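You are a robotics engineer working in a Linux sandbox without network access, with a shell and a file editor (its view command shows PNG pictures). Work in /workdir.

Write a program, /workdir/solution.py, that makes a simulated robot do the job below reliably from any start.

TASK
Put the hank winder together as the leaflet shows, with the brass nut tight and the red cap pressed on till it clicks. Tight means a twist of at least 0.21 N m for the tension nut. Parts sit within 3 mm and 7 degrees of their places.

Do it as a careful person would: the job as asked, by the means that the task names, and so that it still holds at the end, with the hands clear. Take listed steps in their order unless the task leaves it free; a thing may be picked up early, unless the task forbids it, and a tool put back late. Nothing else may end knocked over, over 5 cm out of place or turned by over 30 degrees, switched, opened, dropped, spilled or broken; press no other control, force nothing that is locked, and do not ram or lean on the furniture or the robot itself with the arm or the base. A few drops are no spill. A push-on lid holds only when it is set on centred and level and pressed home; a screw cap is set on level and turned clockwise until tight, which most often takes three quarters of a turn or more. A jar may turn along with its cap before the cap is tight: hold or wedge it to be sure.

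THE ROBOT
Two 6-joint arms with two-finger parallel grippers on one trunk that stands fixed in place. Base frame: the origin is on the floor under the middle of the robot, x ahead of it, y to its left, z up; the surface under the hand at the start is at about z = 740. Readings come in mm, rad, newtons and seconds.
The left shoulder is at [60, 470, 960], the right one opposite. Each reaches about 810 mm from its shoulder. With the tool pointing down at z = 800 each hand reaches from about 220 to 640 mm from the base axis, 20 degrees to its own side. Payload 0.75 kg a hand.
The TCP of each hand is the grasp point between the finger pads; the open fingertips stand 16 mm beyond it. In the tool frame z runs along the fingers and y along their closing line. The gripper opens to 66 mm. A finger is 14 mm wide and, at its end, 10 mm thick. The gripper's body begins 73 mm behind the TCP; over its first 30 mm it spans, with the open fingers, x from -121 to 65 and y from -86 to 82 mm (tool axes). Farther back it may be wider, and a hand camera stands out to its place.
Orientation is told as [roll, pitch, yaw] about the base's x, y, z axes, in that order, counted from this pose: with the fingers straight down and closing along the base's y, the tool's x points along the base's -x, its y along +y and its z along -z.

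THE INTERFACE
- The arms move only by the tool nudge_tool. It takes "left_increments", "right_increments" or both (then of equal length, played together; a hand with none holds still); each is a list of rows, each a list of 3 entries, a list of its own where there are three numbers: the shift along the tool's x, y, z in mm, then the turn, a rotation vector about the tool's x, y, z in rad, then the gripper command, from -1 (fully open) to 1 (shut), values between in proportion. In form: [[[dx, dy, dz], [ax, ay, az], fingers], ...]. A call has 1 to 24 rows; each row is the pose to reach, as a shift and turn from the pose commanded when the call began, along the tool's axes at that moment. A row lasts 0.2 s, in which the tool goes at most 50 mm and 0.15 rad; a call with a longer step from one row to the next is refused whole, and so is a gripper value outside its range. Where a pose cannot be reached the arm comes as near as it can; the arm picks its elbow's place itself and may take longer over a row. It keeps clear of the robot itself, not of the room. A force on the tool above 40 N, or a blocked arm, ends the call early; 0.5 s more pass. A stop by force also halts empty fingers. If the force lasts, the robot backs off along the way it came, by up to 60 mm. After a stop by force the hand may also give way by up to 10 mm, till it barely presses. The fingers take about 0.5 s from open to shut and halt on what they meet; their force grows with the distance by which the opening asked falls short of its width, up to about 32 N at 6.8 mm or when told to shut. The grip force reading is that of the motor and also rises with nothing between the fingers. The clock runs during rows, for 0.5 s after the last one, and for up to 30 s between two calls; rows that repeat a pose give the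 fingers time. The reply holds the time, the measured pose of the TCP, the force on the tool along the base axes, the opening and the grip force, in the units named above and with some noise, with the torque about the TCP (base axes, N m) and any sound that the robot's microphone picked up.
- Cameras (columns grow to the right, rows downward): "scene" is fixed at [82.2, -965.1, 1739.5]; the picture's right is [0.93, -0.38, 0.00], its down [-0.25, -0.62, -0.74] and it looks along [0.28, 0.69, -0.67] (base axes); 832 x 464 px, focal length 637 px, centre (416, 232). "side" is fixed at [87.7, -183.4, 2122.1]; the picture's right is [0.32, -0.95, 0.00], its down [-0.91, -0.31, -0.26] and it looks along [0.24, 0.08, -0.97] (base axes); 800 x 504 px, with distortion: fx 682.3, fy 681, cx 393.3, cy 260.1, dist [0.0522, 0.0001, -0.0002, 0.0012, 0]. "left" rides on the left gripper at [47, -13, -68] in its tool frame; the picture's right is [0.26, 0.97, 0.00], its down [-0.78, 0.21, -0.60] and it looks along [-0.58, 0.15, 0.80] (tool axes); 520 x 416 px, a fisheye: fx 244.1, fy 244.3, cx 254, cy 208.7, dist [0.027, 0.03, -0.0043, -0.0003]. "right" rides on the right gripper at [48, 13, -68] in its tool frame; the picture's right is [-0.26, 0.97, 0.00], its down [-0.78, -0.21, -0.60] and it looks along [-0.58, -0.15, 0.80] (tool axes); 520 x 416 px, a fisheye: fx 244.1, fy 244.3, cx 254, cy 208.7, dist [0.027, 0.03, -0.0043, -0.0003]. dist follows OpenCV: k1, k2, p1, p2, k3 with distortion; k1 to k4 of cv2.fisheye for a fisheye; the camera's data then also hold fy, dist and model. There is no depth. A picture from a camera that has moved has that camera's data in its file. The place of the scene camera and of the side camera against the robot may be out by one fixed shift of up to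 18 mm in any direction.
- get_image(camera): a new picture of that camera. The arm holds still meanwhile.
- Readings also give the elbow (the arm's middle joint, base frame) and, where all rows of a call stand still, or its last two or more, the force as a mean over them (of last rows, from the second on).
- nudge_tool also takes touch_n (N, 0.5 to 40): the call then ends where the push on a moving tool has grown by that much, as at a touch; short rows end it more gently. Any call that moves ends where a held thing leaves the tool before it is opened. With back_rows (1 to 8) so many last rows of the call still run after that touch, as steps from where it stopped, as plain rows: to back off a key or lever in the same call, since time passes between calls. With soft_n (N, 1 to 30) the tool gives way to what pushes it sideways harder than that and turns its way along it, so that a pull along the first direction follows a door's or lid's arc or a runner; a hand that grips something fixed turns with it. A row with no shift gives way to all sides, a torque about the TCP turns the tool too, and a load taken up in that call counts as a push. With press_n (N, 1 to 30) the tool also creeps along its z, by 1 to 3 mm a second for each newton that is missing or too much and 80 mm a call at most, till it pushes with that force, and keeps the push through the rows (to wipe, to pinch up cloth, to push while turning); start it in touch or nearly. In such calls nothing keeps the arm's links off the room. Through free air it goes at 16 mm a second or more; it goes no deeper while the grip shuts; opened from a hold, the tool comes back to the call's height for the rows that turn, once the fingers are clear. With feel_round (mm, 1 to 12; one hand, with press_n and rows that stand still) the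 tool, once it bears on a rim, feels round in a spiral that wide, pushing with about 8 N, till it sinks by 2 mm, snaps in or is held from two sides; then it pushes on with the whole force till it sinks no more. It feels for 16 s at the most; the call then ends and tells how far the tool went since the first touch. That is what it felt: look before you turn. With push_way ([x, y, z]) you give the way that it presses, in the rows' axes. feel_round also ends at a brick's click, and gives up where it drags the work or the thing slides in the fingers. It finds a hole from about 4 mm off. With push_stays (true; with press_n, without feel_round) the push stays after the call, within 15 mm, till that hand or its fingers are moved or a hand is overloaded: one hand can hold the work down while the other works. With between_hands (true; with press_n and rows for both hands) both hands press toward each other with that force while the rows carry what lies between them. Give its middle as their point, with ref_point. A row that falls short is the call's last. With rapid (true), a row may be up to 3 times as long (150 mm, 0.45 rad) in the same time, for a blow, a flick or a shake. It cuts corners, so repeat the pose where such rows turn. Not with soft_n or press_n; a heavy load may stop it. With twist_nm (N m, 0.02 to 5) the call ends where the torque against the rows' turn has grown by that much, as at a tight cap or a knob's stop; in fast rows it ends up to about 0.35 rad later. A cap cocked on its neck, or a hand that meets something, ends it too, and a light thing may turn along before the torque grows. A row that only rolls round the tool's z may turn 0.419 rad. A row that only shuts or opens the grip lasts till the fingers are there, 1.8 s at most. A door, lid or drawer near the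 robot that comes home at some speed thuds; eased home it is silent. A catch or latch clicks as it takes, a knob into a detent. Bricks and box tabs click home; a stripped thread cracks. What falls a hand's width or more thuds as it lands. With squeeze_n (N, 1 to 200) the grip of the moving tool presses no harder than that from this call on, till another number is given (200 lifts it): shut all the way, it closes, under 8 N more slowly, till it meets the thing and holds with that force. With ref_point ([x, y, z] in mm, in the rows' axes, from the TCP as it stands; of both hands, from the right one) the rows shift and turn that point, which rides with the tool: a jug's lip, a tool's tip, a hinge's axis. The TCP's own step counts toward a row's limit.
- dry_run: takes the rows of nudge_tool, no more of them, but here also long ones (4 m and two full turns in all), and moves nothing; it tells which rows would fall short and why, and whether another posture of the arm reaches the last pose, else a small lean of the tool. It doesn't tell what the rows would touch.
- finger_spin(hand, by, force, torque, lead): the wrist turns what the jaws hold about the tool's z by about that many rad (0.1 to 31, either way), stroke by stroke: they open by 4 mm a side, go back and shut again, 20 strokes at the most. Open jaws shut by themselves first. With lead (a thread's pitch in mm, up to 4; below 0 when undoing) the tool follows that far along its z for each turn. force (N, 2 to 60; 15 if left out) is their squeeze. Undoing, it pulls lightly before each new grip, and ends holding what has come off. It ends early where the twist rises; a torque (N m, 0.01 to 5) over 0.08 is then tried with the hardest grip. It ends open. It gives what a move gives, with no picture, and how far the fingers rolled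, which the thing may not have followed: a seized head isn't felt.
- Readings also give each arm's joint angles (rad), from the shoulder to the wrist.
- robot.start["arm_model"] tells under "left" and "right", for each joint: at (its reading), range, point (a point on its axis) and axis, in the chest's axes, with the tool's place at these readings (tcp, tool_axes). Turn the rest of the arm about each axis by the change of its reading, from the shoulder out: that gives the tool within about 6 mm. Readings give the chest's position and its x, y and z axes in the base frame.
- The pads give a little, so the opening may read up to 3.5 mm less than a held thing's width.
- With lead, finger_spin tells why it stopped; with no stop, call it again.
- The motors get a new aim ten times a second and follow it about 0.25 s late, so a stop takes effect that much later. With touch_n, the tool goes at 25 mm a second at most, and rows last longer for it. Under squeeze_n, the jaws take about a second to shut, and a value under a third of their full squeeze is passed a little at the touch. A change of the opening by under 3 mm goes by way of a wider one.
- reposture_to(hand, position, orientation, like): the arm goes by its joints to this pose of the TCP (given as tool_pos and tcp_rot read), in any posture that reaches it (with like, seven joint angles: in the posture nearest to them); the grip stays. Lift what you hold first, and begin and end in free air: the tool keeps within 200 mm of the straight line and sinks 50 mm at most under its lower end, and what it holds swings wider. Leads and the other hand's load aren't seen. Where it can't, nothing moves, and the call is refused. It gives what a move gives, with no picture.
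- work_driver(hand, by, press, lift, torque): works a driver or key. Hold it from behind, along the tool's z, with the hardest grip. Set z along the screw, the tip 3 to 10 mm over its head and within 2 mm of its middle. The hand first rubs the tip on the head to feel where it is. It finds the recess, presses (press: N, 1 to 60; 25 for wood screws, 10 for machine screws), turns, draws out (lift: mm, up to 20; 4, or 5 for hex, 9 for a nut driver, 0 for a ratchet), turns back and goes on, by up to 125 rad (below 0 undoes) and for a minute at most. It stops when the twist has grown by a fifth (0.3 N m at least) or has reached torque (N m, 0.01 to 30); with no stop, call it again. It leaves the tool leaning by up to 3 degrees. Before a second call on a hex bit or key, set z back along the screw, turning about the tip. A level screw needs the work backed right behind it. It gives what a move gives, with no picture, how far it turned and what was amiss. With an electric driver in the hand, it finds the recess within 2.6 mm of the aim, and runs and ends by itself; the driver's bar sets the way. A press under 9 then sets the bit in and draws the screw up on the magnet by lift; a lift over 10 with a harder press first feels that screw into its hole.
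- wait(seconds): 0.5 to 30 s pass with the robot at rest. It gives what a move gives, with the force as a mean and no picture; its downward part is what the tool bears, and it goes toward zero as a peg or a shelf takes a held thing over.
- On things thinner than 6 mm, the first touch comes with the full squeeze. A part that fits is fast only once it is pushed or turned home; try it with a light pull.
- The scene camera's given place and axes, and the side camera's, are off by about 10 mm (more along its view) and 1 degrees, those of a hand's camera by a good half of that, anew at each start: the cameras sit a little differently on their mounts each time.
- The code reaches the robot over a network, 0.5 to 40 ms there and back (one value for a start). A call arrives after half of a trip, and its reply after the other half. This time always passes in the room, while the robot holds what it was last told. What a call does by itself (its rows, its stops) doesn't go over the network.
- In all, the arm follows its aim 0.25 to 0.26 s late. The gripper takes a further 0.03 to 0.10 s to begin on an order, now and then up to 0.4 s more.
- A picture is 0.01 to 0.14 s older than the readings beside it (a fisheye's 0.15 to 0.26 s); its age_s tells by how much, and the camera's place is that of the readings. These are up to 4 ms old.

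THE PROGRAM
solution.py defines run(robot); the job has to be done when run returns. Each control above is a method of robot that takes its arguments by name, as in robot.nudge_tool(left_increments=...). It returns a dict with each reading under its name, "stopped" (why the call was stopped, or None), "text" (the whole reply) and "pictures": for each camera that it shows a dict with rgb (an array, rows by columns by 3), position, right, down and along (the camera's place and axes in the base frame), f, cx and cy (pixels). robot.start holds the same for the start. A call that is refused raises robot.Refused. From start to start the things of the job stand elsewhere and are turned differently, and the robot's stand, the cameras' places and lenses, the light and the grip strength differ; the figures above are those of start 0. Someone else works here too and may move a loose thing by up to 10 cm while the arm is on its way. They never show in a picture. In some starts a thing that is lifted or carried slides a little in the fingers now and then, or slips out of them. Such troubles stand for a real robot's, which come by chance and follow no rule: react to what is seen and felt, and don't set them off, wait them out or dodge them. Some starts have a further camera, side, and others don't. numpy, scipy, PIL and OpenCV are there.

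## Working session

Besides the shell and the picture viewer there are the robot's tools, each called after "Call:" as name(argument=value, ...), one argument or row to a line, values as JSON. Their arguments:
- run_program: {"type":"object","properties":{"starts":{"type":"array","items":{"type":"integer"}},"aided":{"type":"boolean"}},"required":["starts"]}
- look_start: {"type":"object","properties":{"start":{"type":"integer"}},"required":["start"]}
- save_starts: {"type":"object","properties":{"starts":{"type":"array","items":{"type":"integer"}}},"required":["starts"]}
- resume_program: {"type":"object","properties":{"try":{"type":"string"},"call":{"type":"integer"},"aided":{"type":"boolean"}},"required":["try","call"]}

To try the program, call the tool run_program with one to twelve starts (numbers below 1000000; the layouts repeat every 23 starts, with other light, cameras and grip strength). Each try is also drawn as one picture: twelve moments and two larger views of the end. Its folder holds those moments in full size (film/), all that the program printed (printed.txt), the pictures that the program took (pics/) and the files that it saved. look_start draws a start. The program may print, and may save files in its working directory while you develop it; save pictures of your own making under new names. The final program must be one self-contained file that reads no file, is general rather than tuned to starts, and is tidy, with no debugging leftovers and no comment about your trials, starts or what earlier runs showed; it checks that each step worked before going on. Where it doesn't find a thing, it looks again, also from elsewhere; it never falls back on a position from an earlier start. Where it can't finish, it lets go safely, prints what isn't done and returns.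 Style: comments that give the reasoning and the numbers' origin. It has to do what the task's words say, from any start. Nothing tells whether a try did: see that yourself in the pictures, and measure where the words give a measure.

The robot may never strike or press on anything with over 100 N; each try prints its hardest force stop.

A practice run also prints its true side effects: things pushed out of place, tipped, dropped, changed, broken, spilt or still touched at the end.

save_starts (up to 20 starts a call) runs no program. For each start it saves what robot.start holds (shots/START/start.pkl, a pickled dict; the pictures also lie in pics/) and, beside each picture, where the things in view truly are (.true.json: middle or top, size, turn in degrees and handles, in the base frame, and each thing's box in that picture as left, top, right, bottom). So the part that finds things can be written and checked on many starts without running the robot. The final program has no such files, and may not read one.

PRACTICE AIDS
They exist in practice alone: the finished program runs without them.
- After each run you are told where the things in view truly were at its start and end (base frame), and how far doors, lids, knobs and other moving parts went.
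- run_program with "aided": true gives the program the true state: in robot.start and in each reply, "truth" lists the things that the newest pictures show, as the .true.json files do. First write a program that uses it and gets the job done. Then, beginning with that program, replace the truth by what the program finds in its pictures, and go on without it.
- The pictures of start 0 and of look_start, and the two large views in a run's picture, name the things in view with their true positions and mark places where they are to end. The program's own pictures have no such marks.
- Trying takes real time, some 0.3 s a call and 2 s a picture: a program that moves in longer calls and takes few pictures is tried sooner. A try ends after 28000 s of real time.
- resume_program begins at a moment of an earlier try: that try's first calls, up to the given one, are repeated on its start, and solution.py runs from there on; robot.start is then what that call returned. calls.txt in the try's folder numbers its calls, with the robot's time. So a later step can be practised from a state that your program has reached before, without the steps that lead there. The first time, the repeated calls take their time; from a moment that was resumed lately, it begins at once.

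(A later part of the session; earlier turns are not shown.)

```bash
cd /workdir; f=$(ls -d runs/*|tail -1); head -10 $f/printed.txt; python3 - $f <<'E'
import sys,re
L=open(sys.argv[1]+'/printed.txt').read().split('\n')[10:]
for j in '120435':
    r=[l for l in L if l.startswith(j+' ')]
    print(j,' '.join('%s:%s'%(l.split()[1],re.search(r'\[(.*?)\]',l).group(1).split()[int(j)]) for l in r))
print('\n'.join(l for l in L[:24:2]))
E
tail -21 $f/printed.txt
```

```text
B t 3.2 dp [ -0.2  -2.3 -10.4] e [ 0.05 -1.   -0.3   0.23 -0.16 -0.22] q [ 30.61  -9.5    7.39   0.02 -21.43 -29.26] F [8.5, 13.8, 1.0] [-0.38, 0.12, 0.02]
A t 5.7 dp [-4.7 -0.8 -0.8] e [-0.11  0.56 -1.05 -0.23  0.23  0.5 ] q [ 0.11 -0.56  1.05  0.23 -0.23 -0.5 ] F [-14.4, -9.0, -2.2] [0.29, -0.28, 0.0]
B t 8.3 dp [ -3.4  -6.5 -14.9] e [ 0.   -0.89 -1.08  0.13 -0.53 -0.38] q [ 30.65  -9.61   8.18   0.12 -21.06 -29.11] F [-1.3, -3.2, -6.2] [-0.42, 0.19, 0.0]
A t 10.8 dp [-4.8 -0.7 -1.8] e [-0.14  0.59 -1.31 -0.21  0.63  0.46] q [ 0.14 -0.59  1.31  0.21 -0.63 -0.46] F [-14.4, -8.9, -1.9] [0.25, -0.31, 0.02]
B t 13.3 dp [ -2.6  -8.8 -17.6] e [ 0.27 -0.84 -1.7   0.02 -0.02 -0.04] q [ 30.39  -9.66   8.8    0.23 -21.57 -29.44] F [1.1, -0.9, -7.3] [-0.44, 0.15, 0.02]
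A t 15.8 dp [-4.3 -1.  -0.5] e [-0.06  0.54 -0.95 -0.23  0.16  0.72] q [ 0.06 -0.54  0.95  0.23 -0.16 -0.72] F [-14.1, -6.9, -2.7] [0.1, -0.4, 0.08]
wait t 17.4 dp [-3.9 -1.7 -0.4] e [ 0.05  0.54 -0.94 -0.23  0.14  0.77] q [-0.05 -0.54  0.94  0.23 -0.14 -0.77] F [-12.7, -6.5, -3.2] [0.11, -0.38, 0.08]
wait t 18.9 dp [-3.6 -1.6 -0.2] e [ 0.05  0.51 -0.84 -0.23  0.08  0.77] q [-0.05 -0.51  0.84  0.23 -0.08 -0.77] F [-11.2, -5.8, -1.3] [0.1, -0.41, 0.06]
wait t 20.4 dp [-3.4 -1.6 -0.1] e [ 0.07  0.48 -0.78 -0.23  0.04  0.79] q [-0.07 -0.48  0.78  0.23 -0.04 -0.79] F [-10.5, -5.1, -0.1] [0.07, -0.36, 0.06]
Aslow t 32.6 dp [-4.5 -1.6  0.2] e [-0.01  0.71 -1.07 -0.22  0.17  0.48] q [ 0.01 -0.71  1.07  0.22 -0.17 -0.48] F [-15.0, -7.2, -2.1] [0.18, -0.4, 0.03]
1 0.3:-0.53 0.6:0.02 0.9:0.18 1.2:0.67 0.9:0.69 0.6:0.67 0.3:0.61 0.0:0.62 -0.3:0.64 -0.6:0.64 -0.9:0.67 -1.2:0.28 -1.5:-0.03 -1.8:-0.35 -2.1:-0.75 -1.8:-0.75 -1.5:-0.74 -1.2:-0.74 -0.9:-0.77 -0.6:-0.75 -0.3:-0.75 0.0:-0.63 0.3:-0.17 0.6:-0.02
2 0.2:0.46 0.4:0.49 0.6:0.57 0.8:0.7 0.6:0.83 0.4:0.83 0.2:0.82 0.0:0.43 -0.2:0.38 -0.4:0.13 -0.6:0.1 -0.8:0.06 -1.0:-0.15 -1.2:-0.48 -1.4:-0.6 -1.2:-0.63 -1.0:-0.63 -0.8:-0.6 -0.6:-0.62 -0.4:-0.29 -0.2:-0.04 0.0:0.03 0.2:0.37 0.4:0.54
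0 0.08:-0.23 0.16:-0.15 0.24:-0.04 0.32:0.02 0.24:0.03 0.16:0.03 0.08:0.03 0.0:-0. -0.08:-0.01 -0.16:-0.01 -0.24:-0.19 -0.32:-0.22 -0.4:-0.26 -0.48:-0.47 -0.56:-0.49 -0.48:-0.49 -0.4:-0.49 -0.32:-0.49 -0.24:-0.49 -0.16:-0.44 -0.08:-0.36 0.0:-0.24 0.08:-0.17 0.16:-0.14
4 0.15:0.06 0.3:0.06 0.45:0.29 0.6:0.3 0.45:0.29 0.3:0.29 0.15:0.29 0.0:0.32 -0.15:0.09 -0.3:0.1 -0.45:0.12 -0.6:-0.34 -0.75:-0.36 -0.9:-0.51 -1.05:-0.48 -0.9:-0.46 -0.75:-0.44 -0.6:-0.45 -0.45:-0.46 -0.3:-0.38 -0.15:-0.19 0.0:-0.21 0.15:-0.24 0.3:0.32
3 0.15:0.13 0.3:0.43 0.45:0.43 0.6:0.43 0.45:0.43 0.3:0.43 0.15:0.45 -0.0:0.45 -0.15:0.44 -0.3:-0.07 -0.45:-0.07 -0.6:-0.07 -0.75:-0.07 -0.9:-0.77 -1.05:-0.77 -0.9:-0.77 -0.75:-0.77 -0.6:-0.58 -0.45:-0.58 -0.3:-0.22 -0.15:-0.22 -0.0:0.11 0.15:0.12 0.3:0.3
5 0.15:-0.09 0.3:-0.09 0.45:-0.1 0.6:0.01 0.45:0.01 0.3:0.01 0.15:0. 0.0:-0.17 -0.15:-0.16 -0.3:-0.17 -0.45:-0.46 -0.6:-0.63 -0.75:-0.63 -0.9:-0.74 -1.05:-0.74 -0.9:-0.84 -0.75:-0.96 -0.6:-0.96 -0.45:-0.96 -0.3:-0.98 -0.15:-0.45 0.0:-0.45 0.15:-0.45 0.3:-0.24
1 0.3 [-0.03 -0.53  1.1   0.21 -0.07 -0.34] [-7.8, -3.2, 1.2]
1 0.9 [-0.11  0.18  0.85  0.16 -0.07 -0.4 ] [-9.3, -5.4, 1.2]
1 0.9 [-0.11  0.69  0.77  0.12  0.03 -0.38] [-4.3, -3.3, 0.2]
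1 0.3 [-0.08  0.61  0.63  0.08  0.02 -0.29] [1.6, 1.0, -0.8]
1 -0.3 [-0.07  0.64  0.54  0.09  0.08 -0.22] [9.1, 3.9, -1.6]
1 -0.9 [-0.09  0.67  0.46  0.34  0.16 -0.34] [2.3, 2.8, -8.2]
1 -1.5 [-0.16 -0.03  0.47  0.35  0.15 -0.41] [5.4, 4.2, -4.7]
1 -2.1 [-0.12 -0.75  0.51  0.29  0.08 -0.34] [9.9, 6.7, -3.1]
1 -1.5 [-0.14 -0.74  0.46  0.29  0.13 -0.37] [8.4, 5.1, -1.2]
1 -0.9 [-0.18 -0.77  0.5   0.29  0.11 -0.29] [-6.2, -4.7, -1.2]
1 -0.3 [-0.18 -0.75  0.48  0.16  0.08 -0.24] [-4.8, -3.2, 1.1]
1 0.3 [-0.14 -0.17  0.44  0.19  0.11 -0.22] [-8.6, -5.5, 0.1]
up t 142.8 dp [ -3.1  -1.9 -17.9] e [ 0.18 -1.69 -1.02 -0.36  0.45  0.27] q [-0.18 -1.98 -5.46  0.36  9.71 -0.27] F [-1.5, -0.9, -8.1] [0.21, -0.27, 0.02]
dn t 143.5 dp [ -2.5  -1.3 -12.1] e [ 0.14 -1.46 -0.23 -0.33 -0.41  0.22] q [-0.14 -1.98 -5.62  0.33  9.7  -0.22] F [5.0, 2.2, -2.1] [-0.14, 0.42, -0.02]
dn t 144.3 dp [-1.  -0.5 -7.8] e [ 0.16 -1.22  0.28 -0.37 -0.63  0.25] q [-0.16 -1.97 -5.51  0.37  9.05 -0.25] F [13.0, 7.5, 2.4] [-0.17, 0.44, -0.04]
dn t 145.0 dp [-1.1 -0.8 -5.9] e [ 0.17 -0.9   0.18 -0.33 -0.56  0.25] q [-0.17 -2.03 -4.81  0.33  8.13 -0.25] F [12.0, 6.7, 3.0] [-0.16, 0.4, 0.03]
dn t 145.7 dp [-0.9 -0.6 -3.6] e [ 0.18 -0.6   0.19 -0.39 -0.51  0.29] q [-0.18 -2.06 -4.24  0.39  7.22 -0.29] F [9.1, 4.7, 3.5] [-0.16, 0.39, 0.04]
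dn t 146.4 dp [-0.6 -0.6 -1.9] e [ 0.18 -0.37  0.18 -0.35 -0.46  0.28] q [-0.18 -1.99 -3.67  0.35  6.31 -0.28] F [7.4, 3.9, 5.1] [-0.2, 0.42, -0.03]
dn t 147.2 dp [-0.7 -0.2  0. ] e [ 0.16 -0.09  0.13 -0.42 -0.39  0.29] q [-0.16 -1.98 -3.07  0.42  5.39 -0.29] F [6.1, 3.4, 5.6] [-0.16, 0.42, -0.01]
dn t 147.9 dp [-0.9 -0.5  2.3] e [ 0.14  0.29  0.02 -0.32 -0.38  0.24] q [-0.14 -2.04 -2.43  0.32  4.54 -0.24] F [2.9, 2.7, 6.6] [-0.19, 0.4, -0.04]
dn t 148.6 dp [-0.5 -0.3  3.1] e [ 0.14  0.26  0.22 -0.32 -0.56  0.13] q [-0.14 -1.69 -2.11  0.32  3.88 -0.13] F [3.3, 1.1, 6.6] [-0.19, 0.44, -0.01]
dn t 149.3 dp [-0.8 -0.9  3.8] e [ 0.18  0.49  0.02 -0.3  -0.47  0.17] q [-0.18 -1.58 -1.42  0.3   2.95 -0.17] F [3.0, 2.3, 6.4] [-0.15, 0.44, -0.04]
dn t 150.1 dp [-0.8 -0.6  3.3] e [ 0.16  0.37  0.11 -0.32 -0.54  0.16] q [-0.16 -1.1  -1.02  0.32  2.2  -0.16] F [3.2, 2.2, 6.8] [-0.18, 0.38, -0.02]
dn t 150.8 dp [-1.2 -1.   3.8] e [ 0.18  0.5  -0.   -0.33 -0.57  0.18] q [-0.18 -0.88 -0.45  0.33  1.39 -0.18] F [2.7, 0.8, 6.7] [-0.19, 0.4, -0.02]
dn t 151.5 dp [-0.8 -0.7  3. ] e [ 0.17  0.37  0.05 -0.33 -0.48  0.18] q [-0.17 -0.37 -0.05  0.33  0.48 -0.18] F [3.8, 2.6, 6.5] [-0.16, 0.4, 0.03]
up t 152.3 dp [-2.1 -1.3 -2.1] e [ 0.16 -0.02 -0.41 -0.33 -0.04  0.17] q [-0.16 -0.36 -0.03  0.33  0.87 -0.17] F [-8.7, -4.6, -2.2] [0.22, -0.35, 0.01]
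up t 153.0 dp [-3.9 -2.3 -6.9] e [ 0.15 -0.36 -0.87 -0.3   0.17  0.15] q [-0.15 -0.38 -0.04  0.3   1.48 -0.15] F [-9.4, -5.0, -3.6] [0.25, -0.37, -0.03]
up t 153.7 dp [-4.  -2.6 -9.4] e [ 0.2  -0.69 -0.87 -0.36  0.16  0.27] q [-0.2  -0.39 -0.53  0.36  2.32 -0.27] F [-6.6, -5.2, -5.5] [0.24, -0.35, 0.0]
up t 154.4 dp [ -4.7  -2.8 -12.3] e [ 0.15 -0.98 -1.03 -0.29  0.25  0.14] q [-0.15 -0.45 -0.87  0.29  3.07 -0.14] F [-5.4, -3.4, -7.1] [0.25, -0.39, -0.02]
up t 155.2 dp [ -4.2  -2.4 -14. ] e [ 0.15 -1.32 -0.84 -0.33  0.18  0.15] q [-0.15 -0.44 -1.57  0.33  3.98 -0.15] F [-2.9, -3.0, -8.1] [0.27, -0.39, 0.0]
up t 155.9 dp [ -4.3  -2.  -15.7] e [ 0.07 -1.61 -0.74 -0.25  0.06  0.15] q [-0.07 -0.46 -2.2   0.25  4.94 -0.15] F [-0.9, -2.5, -9.5] [0.26, -0.37, 0.03]
up t 156.6 dp [ -4.5  -2.3 -16.6] e [ 0.1  -1.65 -0.86 -0.27  0.11  0.18] q [-0.1  -0.72 -2.62  0.27  5.74 -0.18] F [-1.3, -1.7, -8.8] [0.23, -0.37, 0.03]
up t 157.3 dp [ -4.3  -2.1 -16.1] e [ 0.09 -1.62 -0.79 -0.27  0.02  0.17] q [-0.09 -1.03 -3.26  0.27  6.69 -0.17] F [-1.0, -0.7, -8.8] [0.26, -0.36, 0.02]
```

```bash
cd /workdir && ls && cat kin.py dev.py
```

```text
__pycache__
calv.py
colstat.py
crop.py
dev.py
ident1.py
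ident2.py
ident3.py
kin.py
mont.py
pics
runs
shots
solution.py
start0
t.py
tab.py
v
vis.py
import numpy as np, cv2
from scipy.spatial.transform import Rotation as Rot
R0=np.diag([-1.,1,-1])
def rv(v): return cv2.Rodrigues(np.asarray(v,float))[0]
def logR(R): return Rot.from_matrix(R).as_rotvec()
def rpy2R(r): return Rot.from_euler('xyz',r).as_matrix()@R0
def R2rpy(R): return Rot.from_matrix(R@R0.T).as_euler('xyz')
def Rz(a): c,s=np.cos(a),np.sin(a); return np.array([[c,-s,0],[s,c,0],[0,0,1.]])
def Ry(a): c,s=np.cos(a),np.sin(a); return np.array([[c,0,s],[0,1.,0],[-s,0,c]])
def Rx(a): c,s=np.cos(a),np.sin(a); return np.array([[1.,0,0],[0,c,-s],[0,s,c]])
SH={'left':np.array([60,470,960.]),'right':np.array([60,-470,960.])}
UP=np.array([59.55,0,300.]); FORE=300.; HAND=199.8
LIM=np.array([[-3.054,3.054],[-1.815,1.2217],[.035,3.106],[-3.054,3.054],[-1.8326,2.199],[-3.054,3.054]])
def canon(h,j):
    s=-1 if h=='left' else 1
    return np.array([s*j[0],j[1],j[3],s*j[4],j[5],s*j[6]])
def uncanon(h,q):
    s=-1 if h=='left' else 1
    return [s*q[0],q[1],0,q[2],s*q[3],q[4],s*q[5]]
def fk(h,q):
    R=Rz(q[0])@Ry(q[1]); p=SH[h]+R@UP
    R=R@Ry(q[2]); p=p+R[:,2]*FORE
    R=R@Rz(q[3])@Ry(q[4])@Rz(q[5])
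    return p+R[:,2]*HAND,R
def ik(h,p,R):
    w=np.asarray(p)-R[:,2]*HAND-SH[h]
    q1=np.arctan2(w[1],w[0]); r=np.hypot(w[0],w[1]); d=np.hypot(r,w[2])
    L=np.hypot(UP[0],UP[2]); off=np.arctan2(UP[0],UP[2])
    c=(d*d-L*L-FORE**2)/(2*L*FORE)
    if abs(c)>1: return None
    e=np.arccos(c)
    q2=np.arctan2(r,w[2])-np.arctan2(FORE*np.sin(e),L+FORE*np.cos(e))-off
    q3=e+off
    M=(Rz(q1)@Ry(q2+q3)).T@R
    q5=np.arccos(np.clip(M[2,2],-1,1)); q4=np.arctan2(M[1,2],M[0,2]); q6=np.arctan2(M[2,1],-M[2,0])
    return np.array([q1,q2,q3,q4,q5,q6])
def tool_R(yaw=0.,tilt=0.,toward=0.):
    """tool pointing down, turned by yaw, then leaned so the fingers point by tilt toward azimuth"""
    return Rz(toward)@Ry(-tilt)@Rz(-toward)@Rz(yaw)@R0
import numpy as np, pickle, time
from kin import *
np.set_printoptions(precision=3,suppress=True,linewidth=160)
class Bot:
    def __init__(s,robot):
        s.r=robot; s.last=robot.start; s.cmd={}; s.g={}; s.log=[]; s.pics=[]; s.n=0
        for h in('left','right'):
            s.cmd[h]=s.meas(h); s.g[h]=-1
    def meas(s,h): return np.array(s.last[h+'_tool_pos']),rpy2R(s.last[h+'_tcp_rot'])
    def q(s,h): return canon(h,s.last[h+'_joint angles'])
    def call(s,name,**k):
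        r=getattr(s.r,name)(**k); s.n+=1
        if 'time' in r: s.last=r
        s.log.append((name,k,{a:b for a,b in r.items() if a!='pictures'},dict(s.cmd)))
        return r
    def move(s,h,p,R,g=None,step=40,astep=.12,hold=0,**k):
        p=np.asarray(p,float)
        if g is not None: s.g[h]=g
        p0,Ra=s.cmd[h]; w=logR(Ra.T@R)
        n=max(1,int(np.ceil(max(np.linalg.norm(p-p0)/step,np.linalg.norm(w)/astep))))
        poses=[(p0+(p-p0)*i/n,Ra@rv(w*i/n)) for i in range(1,n+1)]+[(p,R)]*hold
        for i in range(0,len(poses),24):
            pc,Rc=s.cmd[h]; ch=poses[i:i+24]
            rows=[[(Rc.T@(a-pc)).tolist(),logR(Rc.T@b).tolist(),s.g[h]] for a,b in ch]
            s.cmd[h]=ch[-1]
            r=s.call('nudge_tool',**{h+'_increments':rows},**k)
            if r['stopped']:
                print('STOP',r['stopped']); s.cmd[h]=s.meas(h); break
        return r
    def err(s,h):
        p,R=s.meas(h); pc,Rc=s.cmd[h]
        qc=ik(h,pc,Rc)
        return p-pc,np.degrees(logR(R@Rc.T)),None if qc is None else np.degrees(s.q(h)-qc)
    def pic(s,c):
        r=s.call('get_image',camera=c); d=dict(r['pictures'][c]); d['cam']=c; d['n']=s.n
        d['state']={a:b for a,b in s.last.items() if a not in('pictures','text')}; d['truth']=r.get('truth')
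        s.pics.append(d); return d
    def save(s): pickle.dump((s.log,s.pics),open('log.pkl','wb'))
```

```bash
cd /workdir && cat vis.py ident1.py ident3.py calv.py tab.py solution.py
```

```text
import numpy as np, cv2
from kin import *
TABLE=740.
COL={'table':(0,0),'wood':(.22,.30),'base':(-.20,.13)}
class View:
    def __init__(s,p,white=None):
        s.p=p; s.k=np.array(p['dist']); s.f=np.array([p['f'],p['fy']]); s.c=np.array([p['cx'],p['cy']])
        R=np.array([p['right'],p['down'],p['along']]).T; u,_,v=np.linalg.svd(R); s.R0=u@v; s.t0=np.array(p['position'])
        s.R,s.t=s.R0.copy(),s.t0.copy(); s.rgb=p['rgb']
        s.white=s.find_white() if white is None else white
    @property
    def im(s): return (s.rgb.astype(np.float32)+1)/s.white.astype(np.float32)
    def find_white(s):
        im=cv2.GaussianBlur(s.rgb.astype(np.float32),(0,0),1)[::4,::4]+1
        uv=np.stack(np.meshgrid(np.arange(0,520,4),np.arange(0,416,4)),-1).astype(float); r=s.rays(uv)
        P=s.t+r*((740-s.t[2])/r[...,2])[...,None]
        lg=np.log(im); ab=np.stack([lg[...,0]-lg[...,1],lg[...,1]-lg[...,2]],-1); L=im.mean(-1)
        m=(r[...,2]<0)&(P[...,0]>290)&(P[...,0]<640)&(P[...,1]>-480)&(P[...,1]<220)&(L>70)&(L<190)&(np.abs(ab+[.08,0]).max(-1)<.17)
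        s.nwhite=m.sum()
        return np.median(im[m],0) if m.sum() else np.ones(3)*110
    def rays(s,uv):
        xy=(np.asarray(uv,float)-s.c)/s.f; rd=np.linalg.norm(xy,axis=-1)+1e-9; th=rd.copy(); k=s.k
        for _ in range(6):
            t2=th*th; th=rd/(1+t2*(k[0]+t2*(k[1]+t2*(k[2]+t2*k[3]))))
        return np.concatenate([xy*(np.sin(th)/rd)[...,None],np.cos(th)[...,None]],-1)@s.R.T
    def projc(s,X):
        r=np.hypot(X[...,0],X[...,1])+1e-9; th=np.arctan2(r,X[...,2]); t2=th*th; k=s.k
        return X[...,:2]*(th*(1+t2*(k[0]+t2*(k[1]+t2*(k[2]+t2*k[3]))))/r)[...,None]*s.f+s.c
    def proj(s,P): return s.projc((np.asarray(P,float)-s.t)@s.R)
    def inside(s,uv,m=4):
        return (uv[...,0]>m)&(uv[...,0]<519-m)&(uv[...,1]>m)&(uv[...,1]<415-m)&(np.linalg.norm(uv-s.c,axis=-1)<272-m)
def chroma(c):
    l=np.log(np.maximum(c,1e-3)); return np.stack([l[...,0]-l[...,1],l[...,1]-l[...,2]],-1)
def rgb_of(ab): v=np.exp([ab[0],0,-ab[1]]); return v/v.mean()
def profiles(im,uv,n,ss):
    t=np.stack([-n[:,1],n[:,0]],-1); out=0
    for o in(-2,-1,0,1,2):
        m=(uv[:,None]+n[:,None]*ss[None,:,None]+o*t[:,None]).astype(np.float32)
        out=out+cv2.remap(im,m,None,cv2.INTER_LINEAR,borderMode=cv2.BORDER_REPLICATE)
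    return out/5
def find_edges(im,uv,n,cin,cout,reach,contact):
    step=.5; ss=np.arange(-reach-5,reach+5.01,step); C=profiles(im,uv,n,ss); ab=chroma(C); L=C.mean(-1)
    cin,cout=np.array(cin),np.array(cout); d2=np.sum((cin-cout)**2)
    mi=np.exp(-np.sum((ab-cin)**2,-1)/(.3*d2))*(L>.25); mo=np.exp(-np.sum((ab-cout)**2,-1)/(.3*d2))*(L>.45)*(L<1.5)
    box=lambda m:cv2.blur(m.astype(np.float32),(5,1))
    K=7; sc=box(mi)[:,:-2*K]*box(mo)[:,2*K:]; s2=ss[K:-K]
    a,b=rgb_of(cin),rgb_of(cout); w=(a/b-1); w=(w-w.mean())/b
    x=C@w/(a@w); x=np.where(contact[:,None],x/L,x/L[:,[L.shape[1]//2]])
    g=-cv2.GaussianBlur(np.gradient(x,step,axis=1).astype(np.float32),(0,0),1.5,sigmaY=1e-3)[:,K:-K]
    tot=sc*np.clip(g,0,.3)*np.exp(-.5*(s2/reach)**2)
    i=np.clip(tot.argmax(1),3,len(s2)-4); r=np.arange(len(uv))
    for _ in range(2): i=i+(g[r,i+1]>g[r,i])*1-(g[r,i-1]>g[r,i])*1
    den=g[r,i-1]-2*g[r,i]+g[r,i+1]; fr=np.clip(.5*(g[r,i-1]-g[r,i+1])/np.minimum(den,-1e-6),-1,1)
    return s2[i]+fr*step,(sc[r,i]>.3)&(g[r,i]>.08)
def plate_samples(v,pose,size,gap=6.):
    """silhouette of a flat box: far top edges and near bottom edges"""
    Rp=Rz(pose[2]); c=np.array([pose[0],pose[1],TABLE]); e=Rp.T@(v.t-c); P=[];T=[];K=[];I=[]
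    for j,(ax,sg) in enumerate(((0,1),(0,-1),(1,1),(1,-1))):
        near=sg*e[ax]>size[ax]/2; u=np.arange(-size[1-ax]/2+5,size[1-ax]/2-4,gap)
        p=np.zeros((len(u),3)); p[:,ax]=sg*size[ax]/2; p[:,1-ax]=u; p[:,2]=0 if near else size[2]
        o=np.zeros(3); o[ax]=sg
        P.append(p); T.append(np.tile(np.cross([0,0,1],o),(len(u),1))); K.append(np.full(len(u),near)); I.append(np.full(len(u),j))
    return np.vstack(P),np.vstack(T),np.concatenate(K),np.concatenate(I)
def plate_edges(v,im,pose,size,cls,reach):
    Pl,T,K,I=plate_samples(v,pose,size); Rp=Rz(pose[2]); P=Pl@Rp.T+[pose[0],pose[1],TABLE]
    uv=v.proj(P); t=v.proj(P+T@Rp.T)-uv; t/=np.linalg.norm(t,axis=1)[:,None]; n=np.stack([-t[:,1],t[:,0]],-1)
    ok=v.inside(uv)&(((P-v.t)@v.R)[:,2]>0)
    if ok.sum()<2: return None
    Pl,uv,n,K,I=Pl[ok],uv[ok],n[ok],K[ok],I[ok]
    s,ok=find_edges(im,uv,n,COL[cls],COL['table'],reach,K)
    return dict(P=Pl[ok],uv=(uv+n*s[:,None])[ok],n=n[ok],near=K[ok],side=I[ok],cls=cls)
def world(e,pose): return e['P']@Rz(pose[2]).T+[pose[0],pose[1],TABLE]
def cam_jac(v,P,n):
    """d(n.uv)/d(camera shift, camera turn about its centre), world axes"""
    uv=v.proj(P); G=np.stack([((v.proj(P+d*.1)-uv)*n).sum(1)/.1 for d in np.eye(3)],1)
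    return uv,np.hstack([-G,-np.cross(P-v.t,G)])
import pickle,sys
from vis import *
from tab import truth
from mont import mont
np.set_printoptions(precision=2,suppress=True,linewidth=160)
SIZE={'wood':(280,340,9),'base':(100,310,12)}
def fit(v,poses,sched=((45,12,6),(30,6,6),(16,3,12),(8,1.5,20),(4,.7,20),(3,.5,20))):
    im=v.im
    for reach,sc,sp in sched:
        E=[e for c in poses for e in[plate_edges(v,im,poses[c],SIZE[c],c,reach)] if e is not None and len(e['P'])]
        if not E: return None
        P=np.vstack([world(e,poses[e['cls']]) for e in E]); n=np.vstack([e['n'] for e in E]); m=np.vstack([e['uv'] for e in E])
        for it in range(5):
            uv,J=cam_jac(v,P,n); r=((uv-m)*n).sum(1); w=1/(1+(r/sc)**2)**(2 if reach<10 else 1)/sc**2*.3
            x0=np.r_[v.t-v.t0,logR(v.R@v.R0.T)]; W=np.diag(1/np.r_[[sp]*3,[.07]*3]**2)
            H=J.T@(J*w[:,None]); d=-np.linalg.solve(H+W,J.T@(w*r)+W@x0); v.t=v.t+d[:3]; v.R=rv(d[3:])@v.R
    v.E=E; v.H=H; v.r=r
    return np.sqrt(np.diag(np.linalg.inv(H+W)))
def draw(v,poses):
    o=v.rgb[...,::-1].copy()
    for c in poses:
        Pl=plate_samples(v,poses[c],SIZE[c],3)[0]; P=world({'P':Pl},poses[c])
        for u in v.proj(P): cv2.circle(o,tuple(int(round(a)) for a in u),0,(0,0,255))
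    for e in getattr(v,'E',[]):
        for u in e['uv']: cv2.circle(o,tuple(int(round(a)) for a in u),1,(0,255,0))
    return o
def load(run,s):
    log,pics=pickle.load(open(f'runs/{run}/log.pkl','rb')); th={t['name']:t for t in truth(s)}
    bs=th.get('winder base',{'centre':[460,-365],'yaw':-90}); bd=th['winder parts board']
    poses={'wood':np.r_[bd['centre'][:2],np.radians(bd['yaw']+90)],'base':np.r_[bs['centre'][:2],0.]}
    V=[View(p) for p in pics]
    for h in('left','right'):
        ws=[v.white/v.white.mean() for v in V if v.p['cam']==h and v.nwhite>500]
        if ws:
            w=np.median(ws,0); print(h,w,np.std(ws,0),np.percentile([v.white.mean() for v in V if v.p['cam']==h],[0,25,50,75,100]))
        for v in V:
            if v.p['cam']==h: v.white=w*v.white.mean()
    return log,V,poses
if __name__=='__main__':
    log,V,poses=load(sys.argv[1],int(sys.argv[2])); ims=[]
    for i,v in enumerate(V):
        sd=fit(v,poses)
        if sd is None: continue
        if i%4==0: print(i,v.p['cam'],len(v.r),np.median(abs(v.r)).round(2),v.R0.T@(v.t-v.t0),np.degrees(logR(v.R@v.R0.T)),sd[:3],np.degrees(sd[3:]))
        ims.append(draw(v,poses))
    mont(ims[4::6][:12],4,.9)
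import pickle,sys,os
from ident2 import *
def ba(V,poses,feat,resid=(1e-2,1e-4),verbose=True,fixsize=None):
    names=[];sig=[]
    def add(n,s): names.append(n); sig.append(s)
    for h in('left','right'):
        for j in range(6): add((h,'off',j),.05)
        for j in range(6): add((h,'mnt',j),10 if j<3 else .02)
        for f,js,s in feat:
            for j in js: add((h,f,j),s)
    for j in range(3): add(('wood','pose',j),1 if j<2 else .01)
    for c in('wood','base'):
        for j in range(4): add((c,'size',j),1e-3 if (c,j)==('wood',2) or fixsize else 4)
    sig=np.array(sig); x=np.zeros(len(sig)); ix={n:i for i,n in enumerate(names)}
    x0=x.copy()
    if fixsize:
        for c in fixsize:
            for j in range(4): x0[ix[c,'size',j]]=fixsize[c][j]
    x=x0.copy()
    g=lambda x,*n: x[ix[n]] if n in ix else 0.
    for v in V:
        v.tau=grav(v.h,v.q); p,R=fk(v.h,v.q); v.mt=R.T@(v.t0-p); v.mR=R.T@v.R0; v.e=np.zeros(6)
        v.F={'off':np.ones(6),'grav':v.tau,'gsign':np.tanh(v.tau/.03),'dir':v.dirs,'gain':v.q-[0,0,1.4,0,1.3,0],'sin':np.sin(v.q),'cos':np.cos(v.q),'lag':v.qc-v.q}
    def pts(v,x):
        out=[]
        for e in v.E:
            c=e['cls']; P=e['P'].copy(); S=np.array(SIZE[c],float); P*=(S+[g(x,c,'size',j) for j in range(3)])/S; P[:,2]+=e['near']*g(x,c,'size',3)
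            out.append(world({'P':P},poses[c]+[g(x,c,'pose',j) for j in range(3)]))
        return np.vstack(out)
    We=np.diag(1/np.r_[[resid[0]]*3,[resid[1]]*3]**2)
    for it in range(7):
        H=np.diag(1/sig**2); b=(x-x0)/sig**2; allr=[]; keep=[]
        for v in V:
            h=v.h; G=lambda f,n=6:np.array([g(x,h,f,j) for j in range(n)])
            q=v.q+sum(G(f)*v.F[f] for f in v.F); p,Rt=fk(h,q); A,Pj,_=axes(h,q); m=G('mnt'); ft=G('foot')[:3]
            t,R=p+Rt@(v.mt+m[:3])+ft,Rt@rv(m[3:])@v.mR; v.tk,v.Rk=t,R
            n=np.vstack([e['n'] for e in v.E]); m=np.vstack([e['uv'] for e in v.E]); P=pts(v,x)
            v.t=t+v.e[:3]; v.R=rv(v.e[3:])@R
            uv,Jc=cam_jac(v,P,n); r=((uv-m)*n).sum(1); J=np.zeros((len(r),len(x)))
            Jq=Jc@np.hstack([np.cross(A,t-Pj),A]).T
            for i,nm in enumerate(names):
                if nm[0]==h:
                    f,j=nm[1:]
                    if f=='mnt': J[:,i]=Jc[:,:3]@Rt[:,j] if j<3 else Jc[:,3:]@Rt[:,j-3]
                    elif f=='foot': J[:,i]=Jc[:,j]
                    elif f=='lens': 
                        J[:,i]=((uv-v.c)*n).sum(1) if j==0 else n[:,j-1]*100; r=r+J[:,i]*x[i]
                    else: J[:,i]=Jq[:,j]*v.F[f][j]
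                elif nm[0] in SIZE:
                    x2=x.copy(); d=1e-4; x2[i]+=d; J[:,i]=-(Jc[:,:3]*(pts(v,x2)-P)).sum(1)/d
            sc=[20,5,2,1,.6,.5,.5][it]; w=1/(1+(r/sc)**2)/.5**2*.3
            Hee=Jc.T@(Jc*w[:,None])+We; Hex=Jc.T@(J*w[:,None]); be=Jc.T@(w*r)+We@v.e; K=np.linalg.inv(Hee)
            H+=J.T@(J*w[:,None])-Hex.T@K@Hex; b+=J.T@(w*r)-Hex.T@K@be; keep.append((K,Hex,be)); allr.append(r); v.r=r
        d=-np.linalg.solve(H,b); x+=d
        for v,(K,Hex,be) in zip(V,keep): v.e-=K@(be+Hex@d)
    r=np.concatenate(allr); sd=np.sqrt(np.diag(np.linalg.inv(H)))
    E=np.array([v.e for v in V])
    print([f[0] for f in feat],'med',np.median(abs(r)).round(3),'p90',np.percentile(abs(r),90).round(3),'resid',E[:,:3].std(0),np.degrees(E[:,3:].std(0)))
    if verbose:
        for key in dict.fromkeys(n[:2] for n in names):
            I=[i for i,n in enumerate(names) if n[:2]==key]; k=np.array([57.3 if sig[i]<.2 and key[1]!='size' else 1 for i in I])
            print('   ',key,x[I]*k,'+-',sd[I]*k)
    return x,names
GR=('grav',[1,2,3,4],.02); GS=('gsign',[3,4],.02); DR=('dir',range(6),.02); GA=('gain',range(6),.03); FT=('foot',range(3),5); LE=('lens',range(3),.02); LG=('lag',range(6),.19)
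if __name__=='__main__':
  for s in(2,9,12,19):
    V,poses=prep(f'006_start{s}',s); print(s,len(V))
    ba(V,poses,[],verbose=False)
    ba(V,poses,[LE],verbose=False)
    ba(V,poses,[GR,FT],verbose=False)
    ba(V,poses,[GR,FT,DR],verbose=False)
    ba(V,poses,[GR,FT,LG],verbose=False)
    ba(V,poses,[GR,FT,DR,LE,GS],(.5,.002))
from ident3 import *
FIX={'wood':(0,0,0,3.),'base':(-.7,-.65,1.33,4.95)}
def calibrated(run,s):
    fn=f'v/{run}_cal.pkl'
    if not os.path.exists(fn):
        V,poses=prep(run,s); x,names=ba(V,poses,[FT],(.3,.001),verbose=True,fixsize=FIX)
        pickle.dump((dict(zip(names,x)),poses,{tuple(v.t0):(v.t,v.R) for v in V}),open(fn,'wb'))
    X,poses,pv=pickle.load(open(fn,'rb')); poses['wood']=poses['wood']+[X['wood','pose',j] for j in range(3)]
    log,pics=pickle.load(open(f'runs/{run}/log.pkl','rb')); V=[View(p) for p in pics]
    for v in V:
        h=v.h=v.p['cam']; st=v.p['state']; q=ik(h,np.array(st[h+'_tool_pos']),rpy2R(st[h+'_tcp_rot'])); p,R=fk(h,q); mt=R.T@(v.t0-p); mR=R.T@v.R0
        G=lambda f,n=6:np.array([X[h,f,j] for j in range(n)]); p,R=fk(h,q+G('off')); m=G('mnt'); p=p+G('foot',3)
        v.tp,v.tR=p,R; v.mt=mt+m[:3]; v.mR=rv(m[3:])@mR; v.width=st[h+'_width']
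        v.t,v.R=pv.get(tuple(v.t0),(p+R@v.mt,R@v.mR))
    return V,poses,X
def sample(v,P):
    uv=v.proj(P); im=cv2.remap(v.rgb[...,::-1].copy(),uv.astype(np.float32),None,cv2.INTER_CUBIC)
    return im,v.inside(uv)
def grid(im,x0,y0,k,step=10,ysign=1):
    H,W=im.shape[:2]; o=im.copy()
    for x in np.arange(np.ceil(x0/step)*step,x0+W/k,step):
        u=int(round((x-x0)*k)); o[:,u:u+1]=o[:,u:u+1]*.6+np.array([0,100,100]); cv2.putText(o,'%d'%x,(u+1,10),0,.35,(0,255,255))
    for y in np.arange(np.ceil(y0/step)*step,y0+H/k,step):
        u=int(round((y-y0)*k)); o[u:u+1]=o[u:u+1]*.6+np.array([0,100,100]); cv2.putText(o,'%d'%(y*ysign),(1,u-1),0,.35,(0,255,255))
    return o
def topview(V,pose,z,xr,yr,k):
    X,Y=np.meshgrid(np.arange(*xr,1/k),np.arange(*yr,1/k)); P=world({'P':np.stack([X,Y,X*0+z-740],-1).reshape(-1,3)},pose).reshape(*X.shape,3); A=0;B=1e-6
    for v in V:
        im,ok=sample(v,P); im=im/v.white[::-1]*110; ok&=np.linalg.norm(P-v.t,axis=-1)<330
        ok&=~((v.proj(P)[...,1]>130)&(im.max(-1)<60)); w=ok*(200/np.linalg.norm(P-v.t,axis=-1))**2; A=A+im*w[...,None]; B=B+w
    return (A/B[...,None]).clip(0,255).astype(np.uint8)
def sideview(v,c,ur,zr,k):
    d=np.r_[c[:2]-v.t[:2],0]; d/=np.linalg.norm(d); u=np.cross(d,[0,0,1])
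    U,Z=np.meshgrid(np.arange(*ur,1/k),np.arange(zr[1],zr[0],-1/k)); P=np.r_[c[:2],0]+U[...,None]*u+Z[...,None]*np.array([0,0,1])
    return grid(sample(v,P)[0],ur[0],-zr[1],k,ysign=-1)
import json,glob,pickle
def truth(s):
    th=[]
    for f in sorted(glob.glob(f'shots/{s}/pics/*.true.json')):
        for t in json.load(open(f))['things']:
            if not any(u['name']==t['name'] and u['centre']==t['centre'] for u in th): th.append(t)
    return th
if __name__=='__main__':
    names=sorted({t['name'] for s in range(40) for t in truth(s)})
    for n in names:
        print(n)
        for s in list(range(23))+[23,24,25]:
            for t in truth(s):
                if t['name']==n: print('  ',s,t['centre'],t['size'],t['yaw'],t['tilt'],t['foot_top_z'],{k:v for k,v in t.items() if k not in('name','centre','size','yaw','tilt','foot_top_z','box')} or '')
import sys
sys.path.insert(0,'/workdir')
from dev import *
def run(robot):
    b=Bot(robot); d=np.radians; h='right'
    b.cmd[h]=(b.cmd[h][0]+[1,1,3.5],tool_R())
    def qm(): return ik(h,*b.meas(h))
    def rep(tag):
        qc=ik(h,*b.cmd[h]); print(tag,'t',b.last['time'],'dp',b.meas(h)[0]-b.cmd[h][0],'e',np.degrees(qc-qm()).round(2),'q',np.degrees(qm()-qa).round(2),'F',b.last[h+'_ft_force'],b.last[h+'_torque'])
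    A=(np.array([440,-260,900.]),tool_R(d(20))); qa=ik(h,*A)
    B=(np.array([300,-60,960.]),tool_R(d(80),d(25),d(60)))
    for i in range(3):
        b.move(h,*B); rep('B'); b.move(h,*A); rep('A')
    for i in range(3): b.call('wait',seconds=1); rep('wait')
    b.move(h,*B,step=15,astep=.05); b.move(h,*A,step=10,astep=.04); rep('Aslow')
    for j,st in ((1,.3),(2,.2),(0,.08),(4,.15),(3,.15),(5,.15)):
        q=qa.copy()
        for sg in [1]*4+[-1]*11+[1]*9:
            q[j]+=d(st)*sg; b.move(h,*fk(h,q)); print(j,np.degrees(q-qa)[j].round(2),np.degrees(qm()-qa).round(2),b.last[h+'_ft_force'])
        b.move(h,*A)
    b.move(h,A[0]+[0,0,60],A[1]); rep('up')
    for i in range(12): b.move(h,b.cmd[h][0]-[0,0,5],A[1]); rep('dn')
    for i in range(8): b.move(h,b.cmd[h][0]+[0,0,5],A[1]); rep('up')
    b.save()
```

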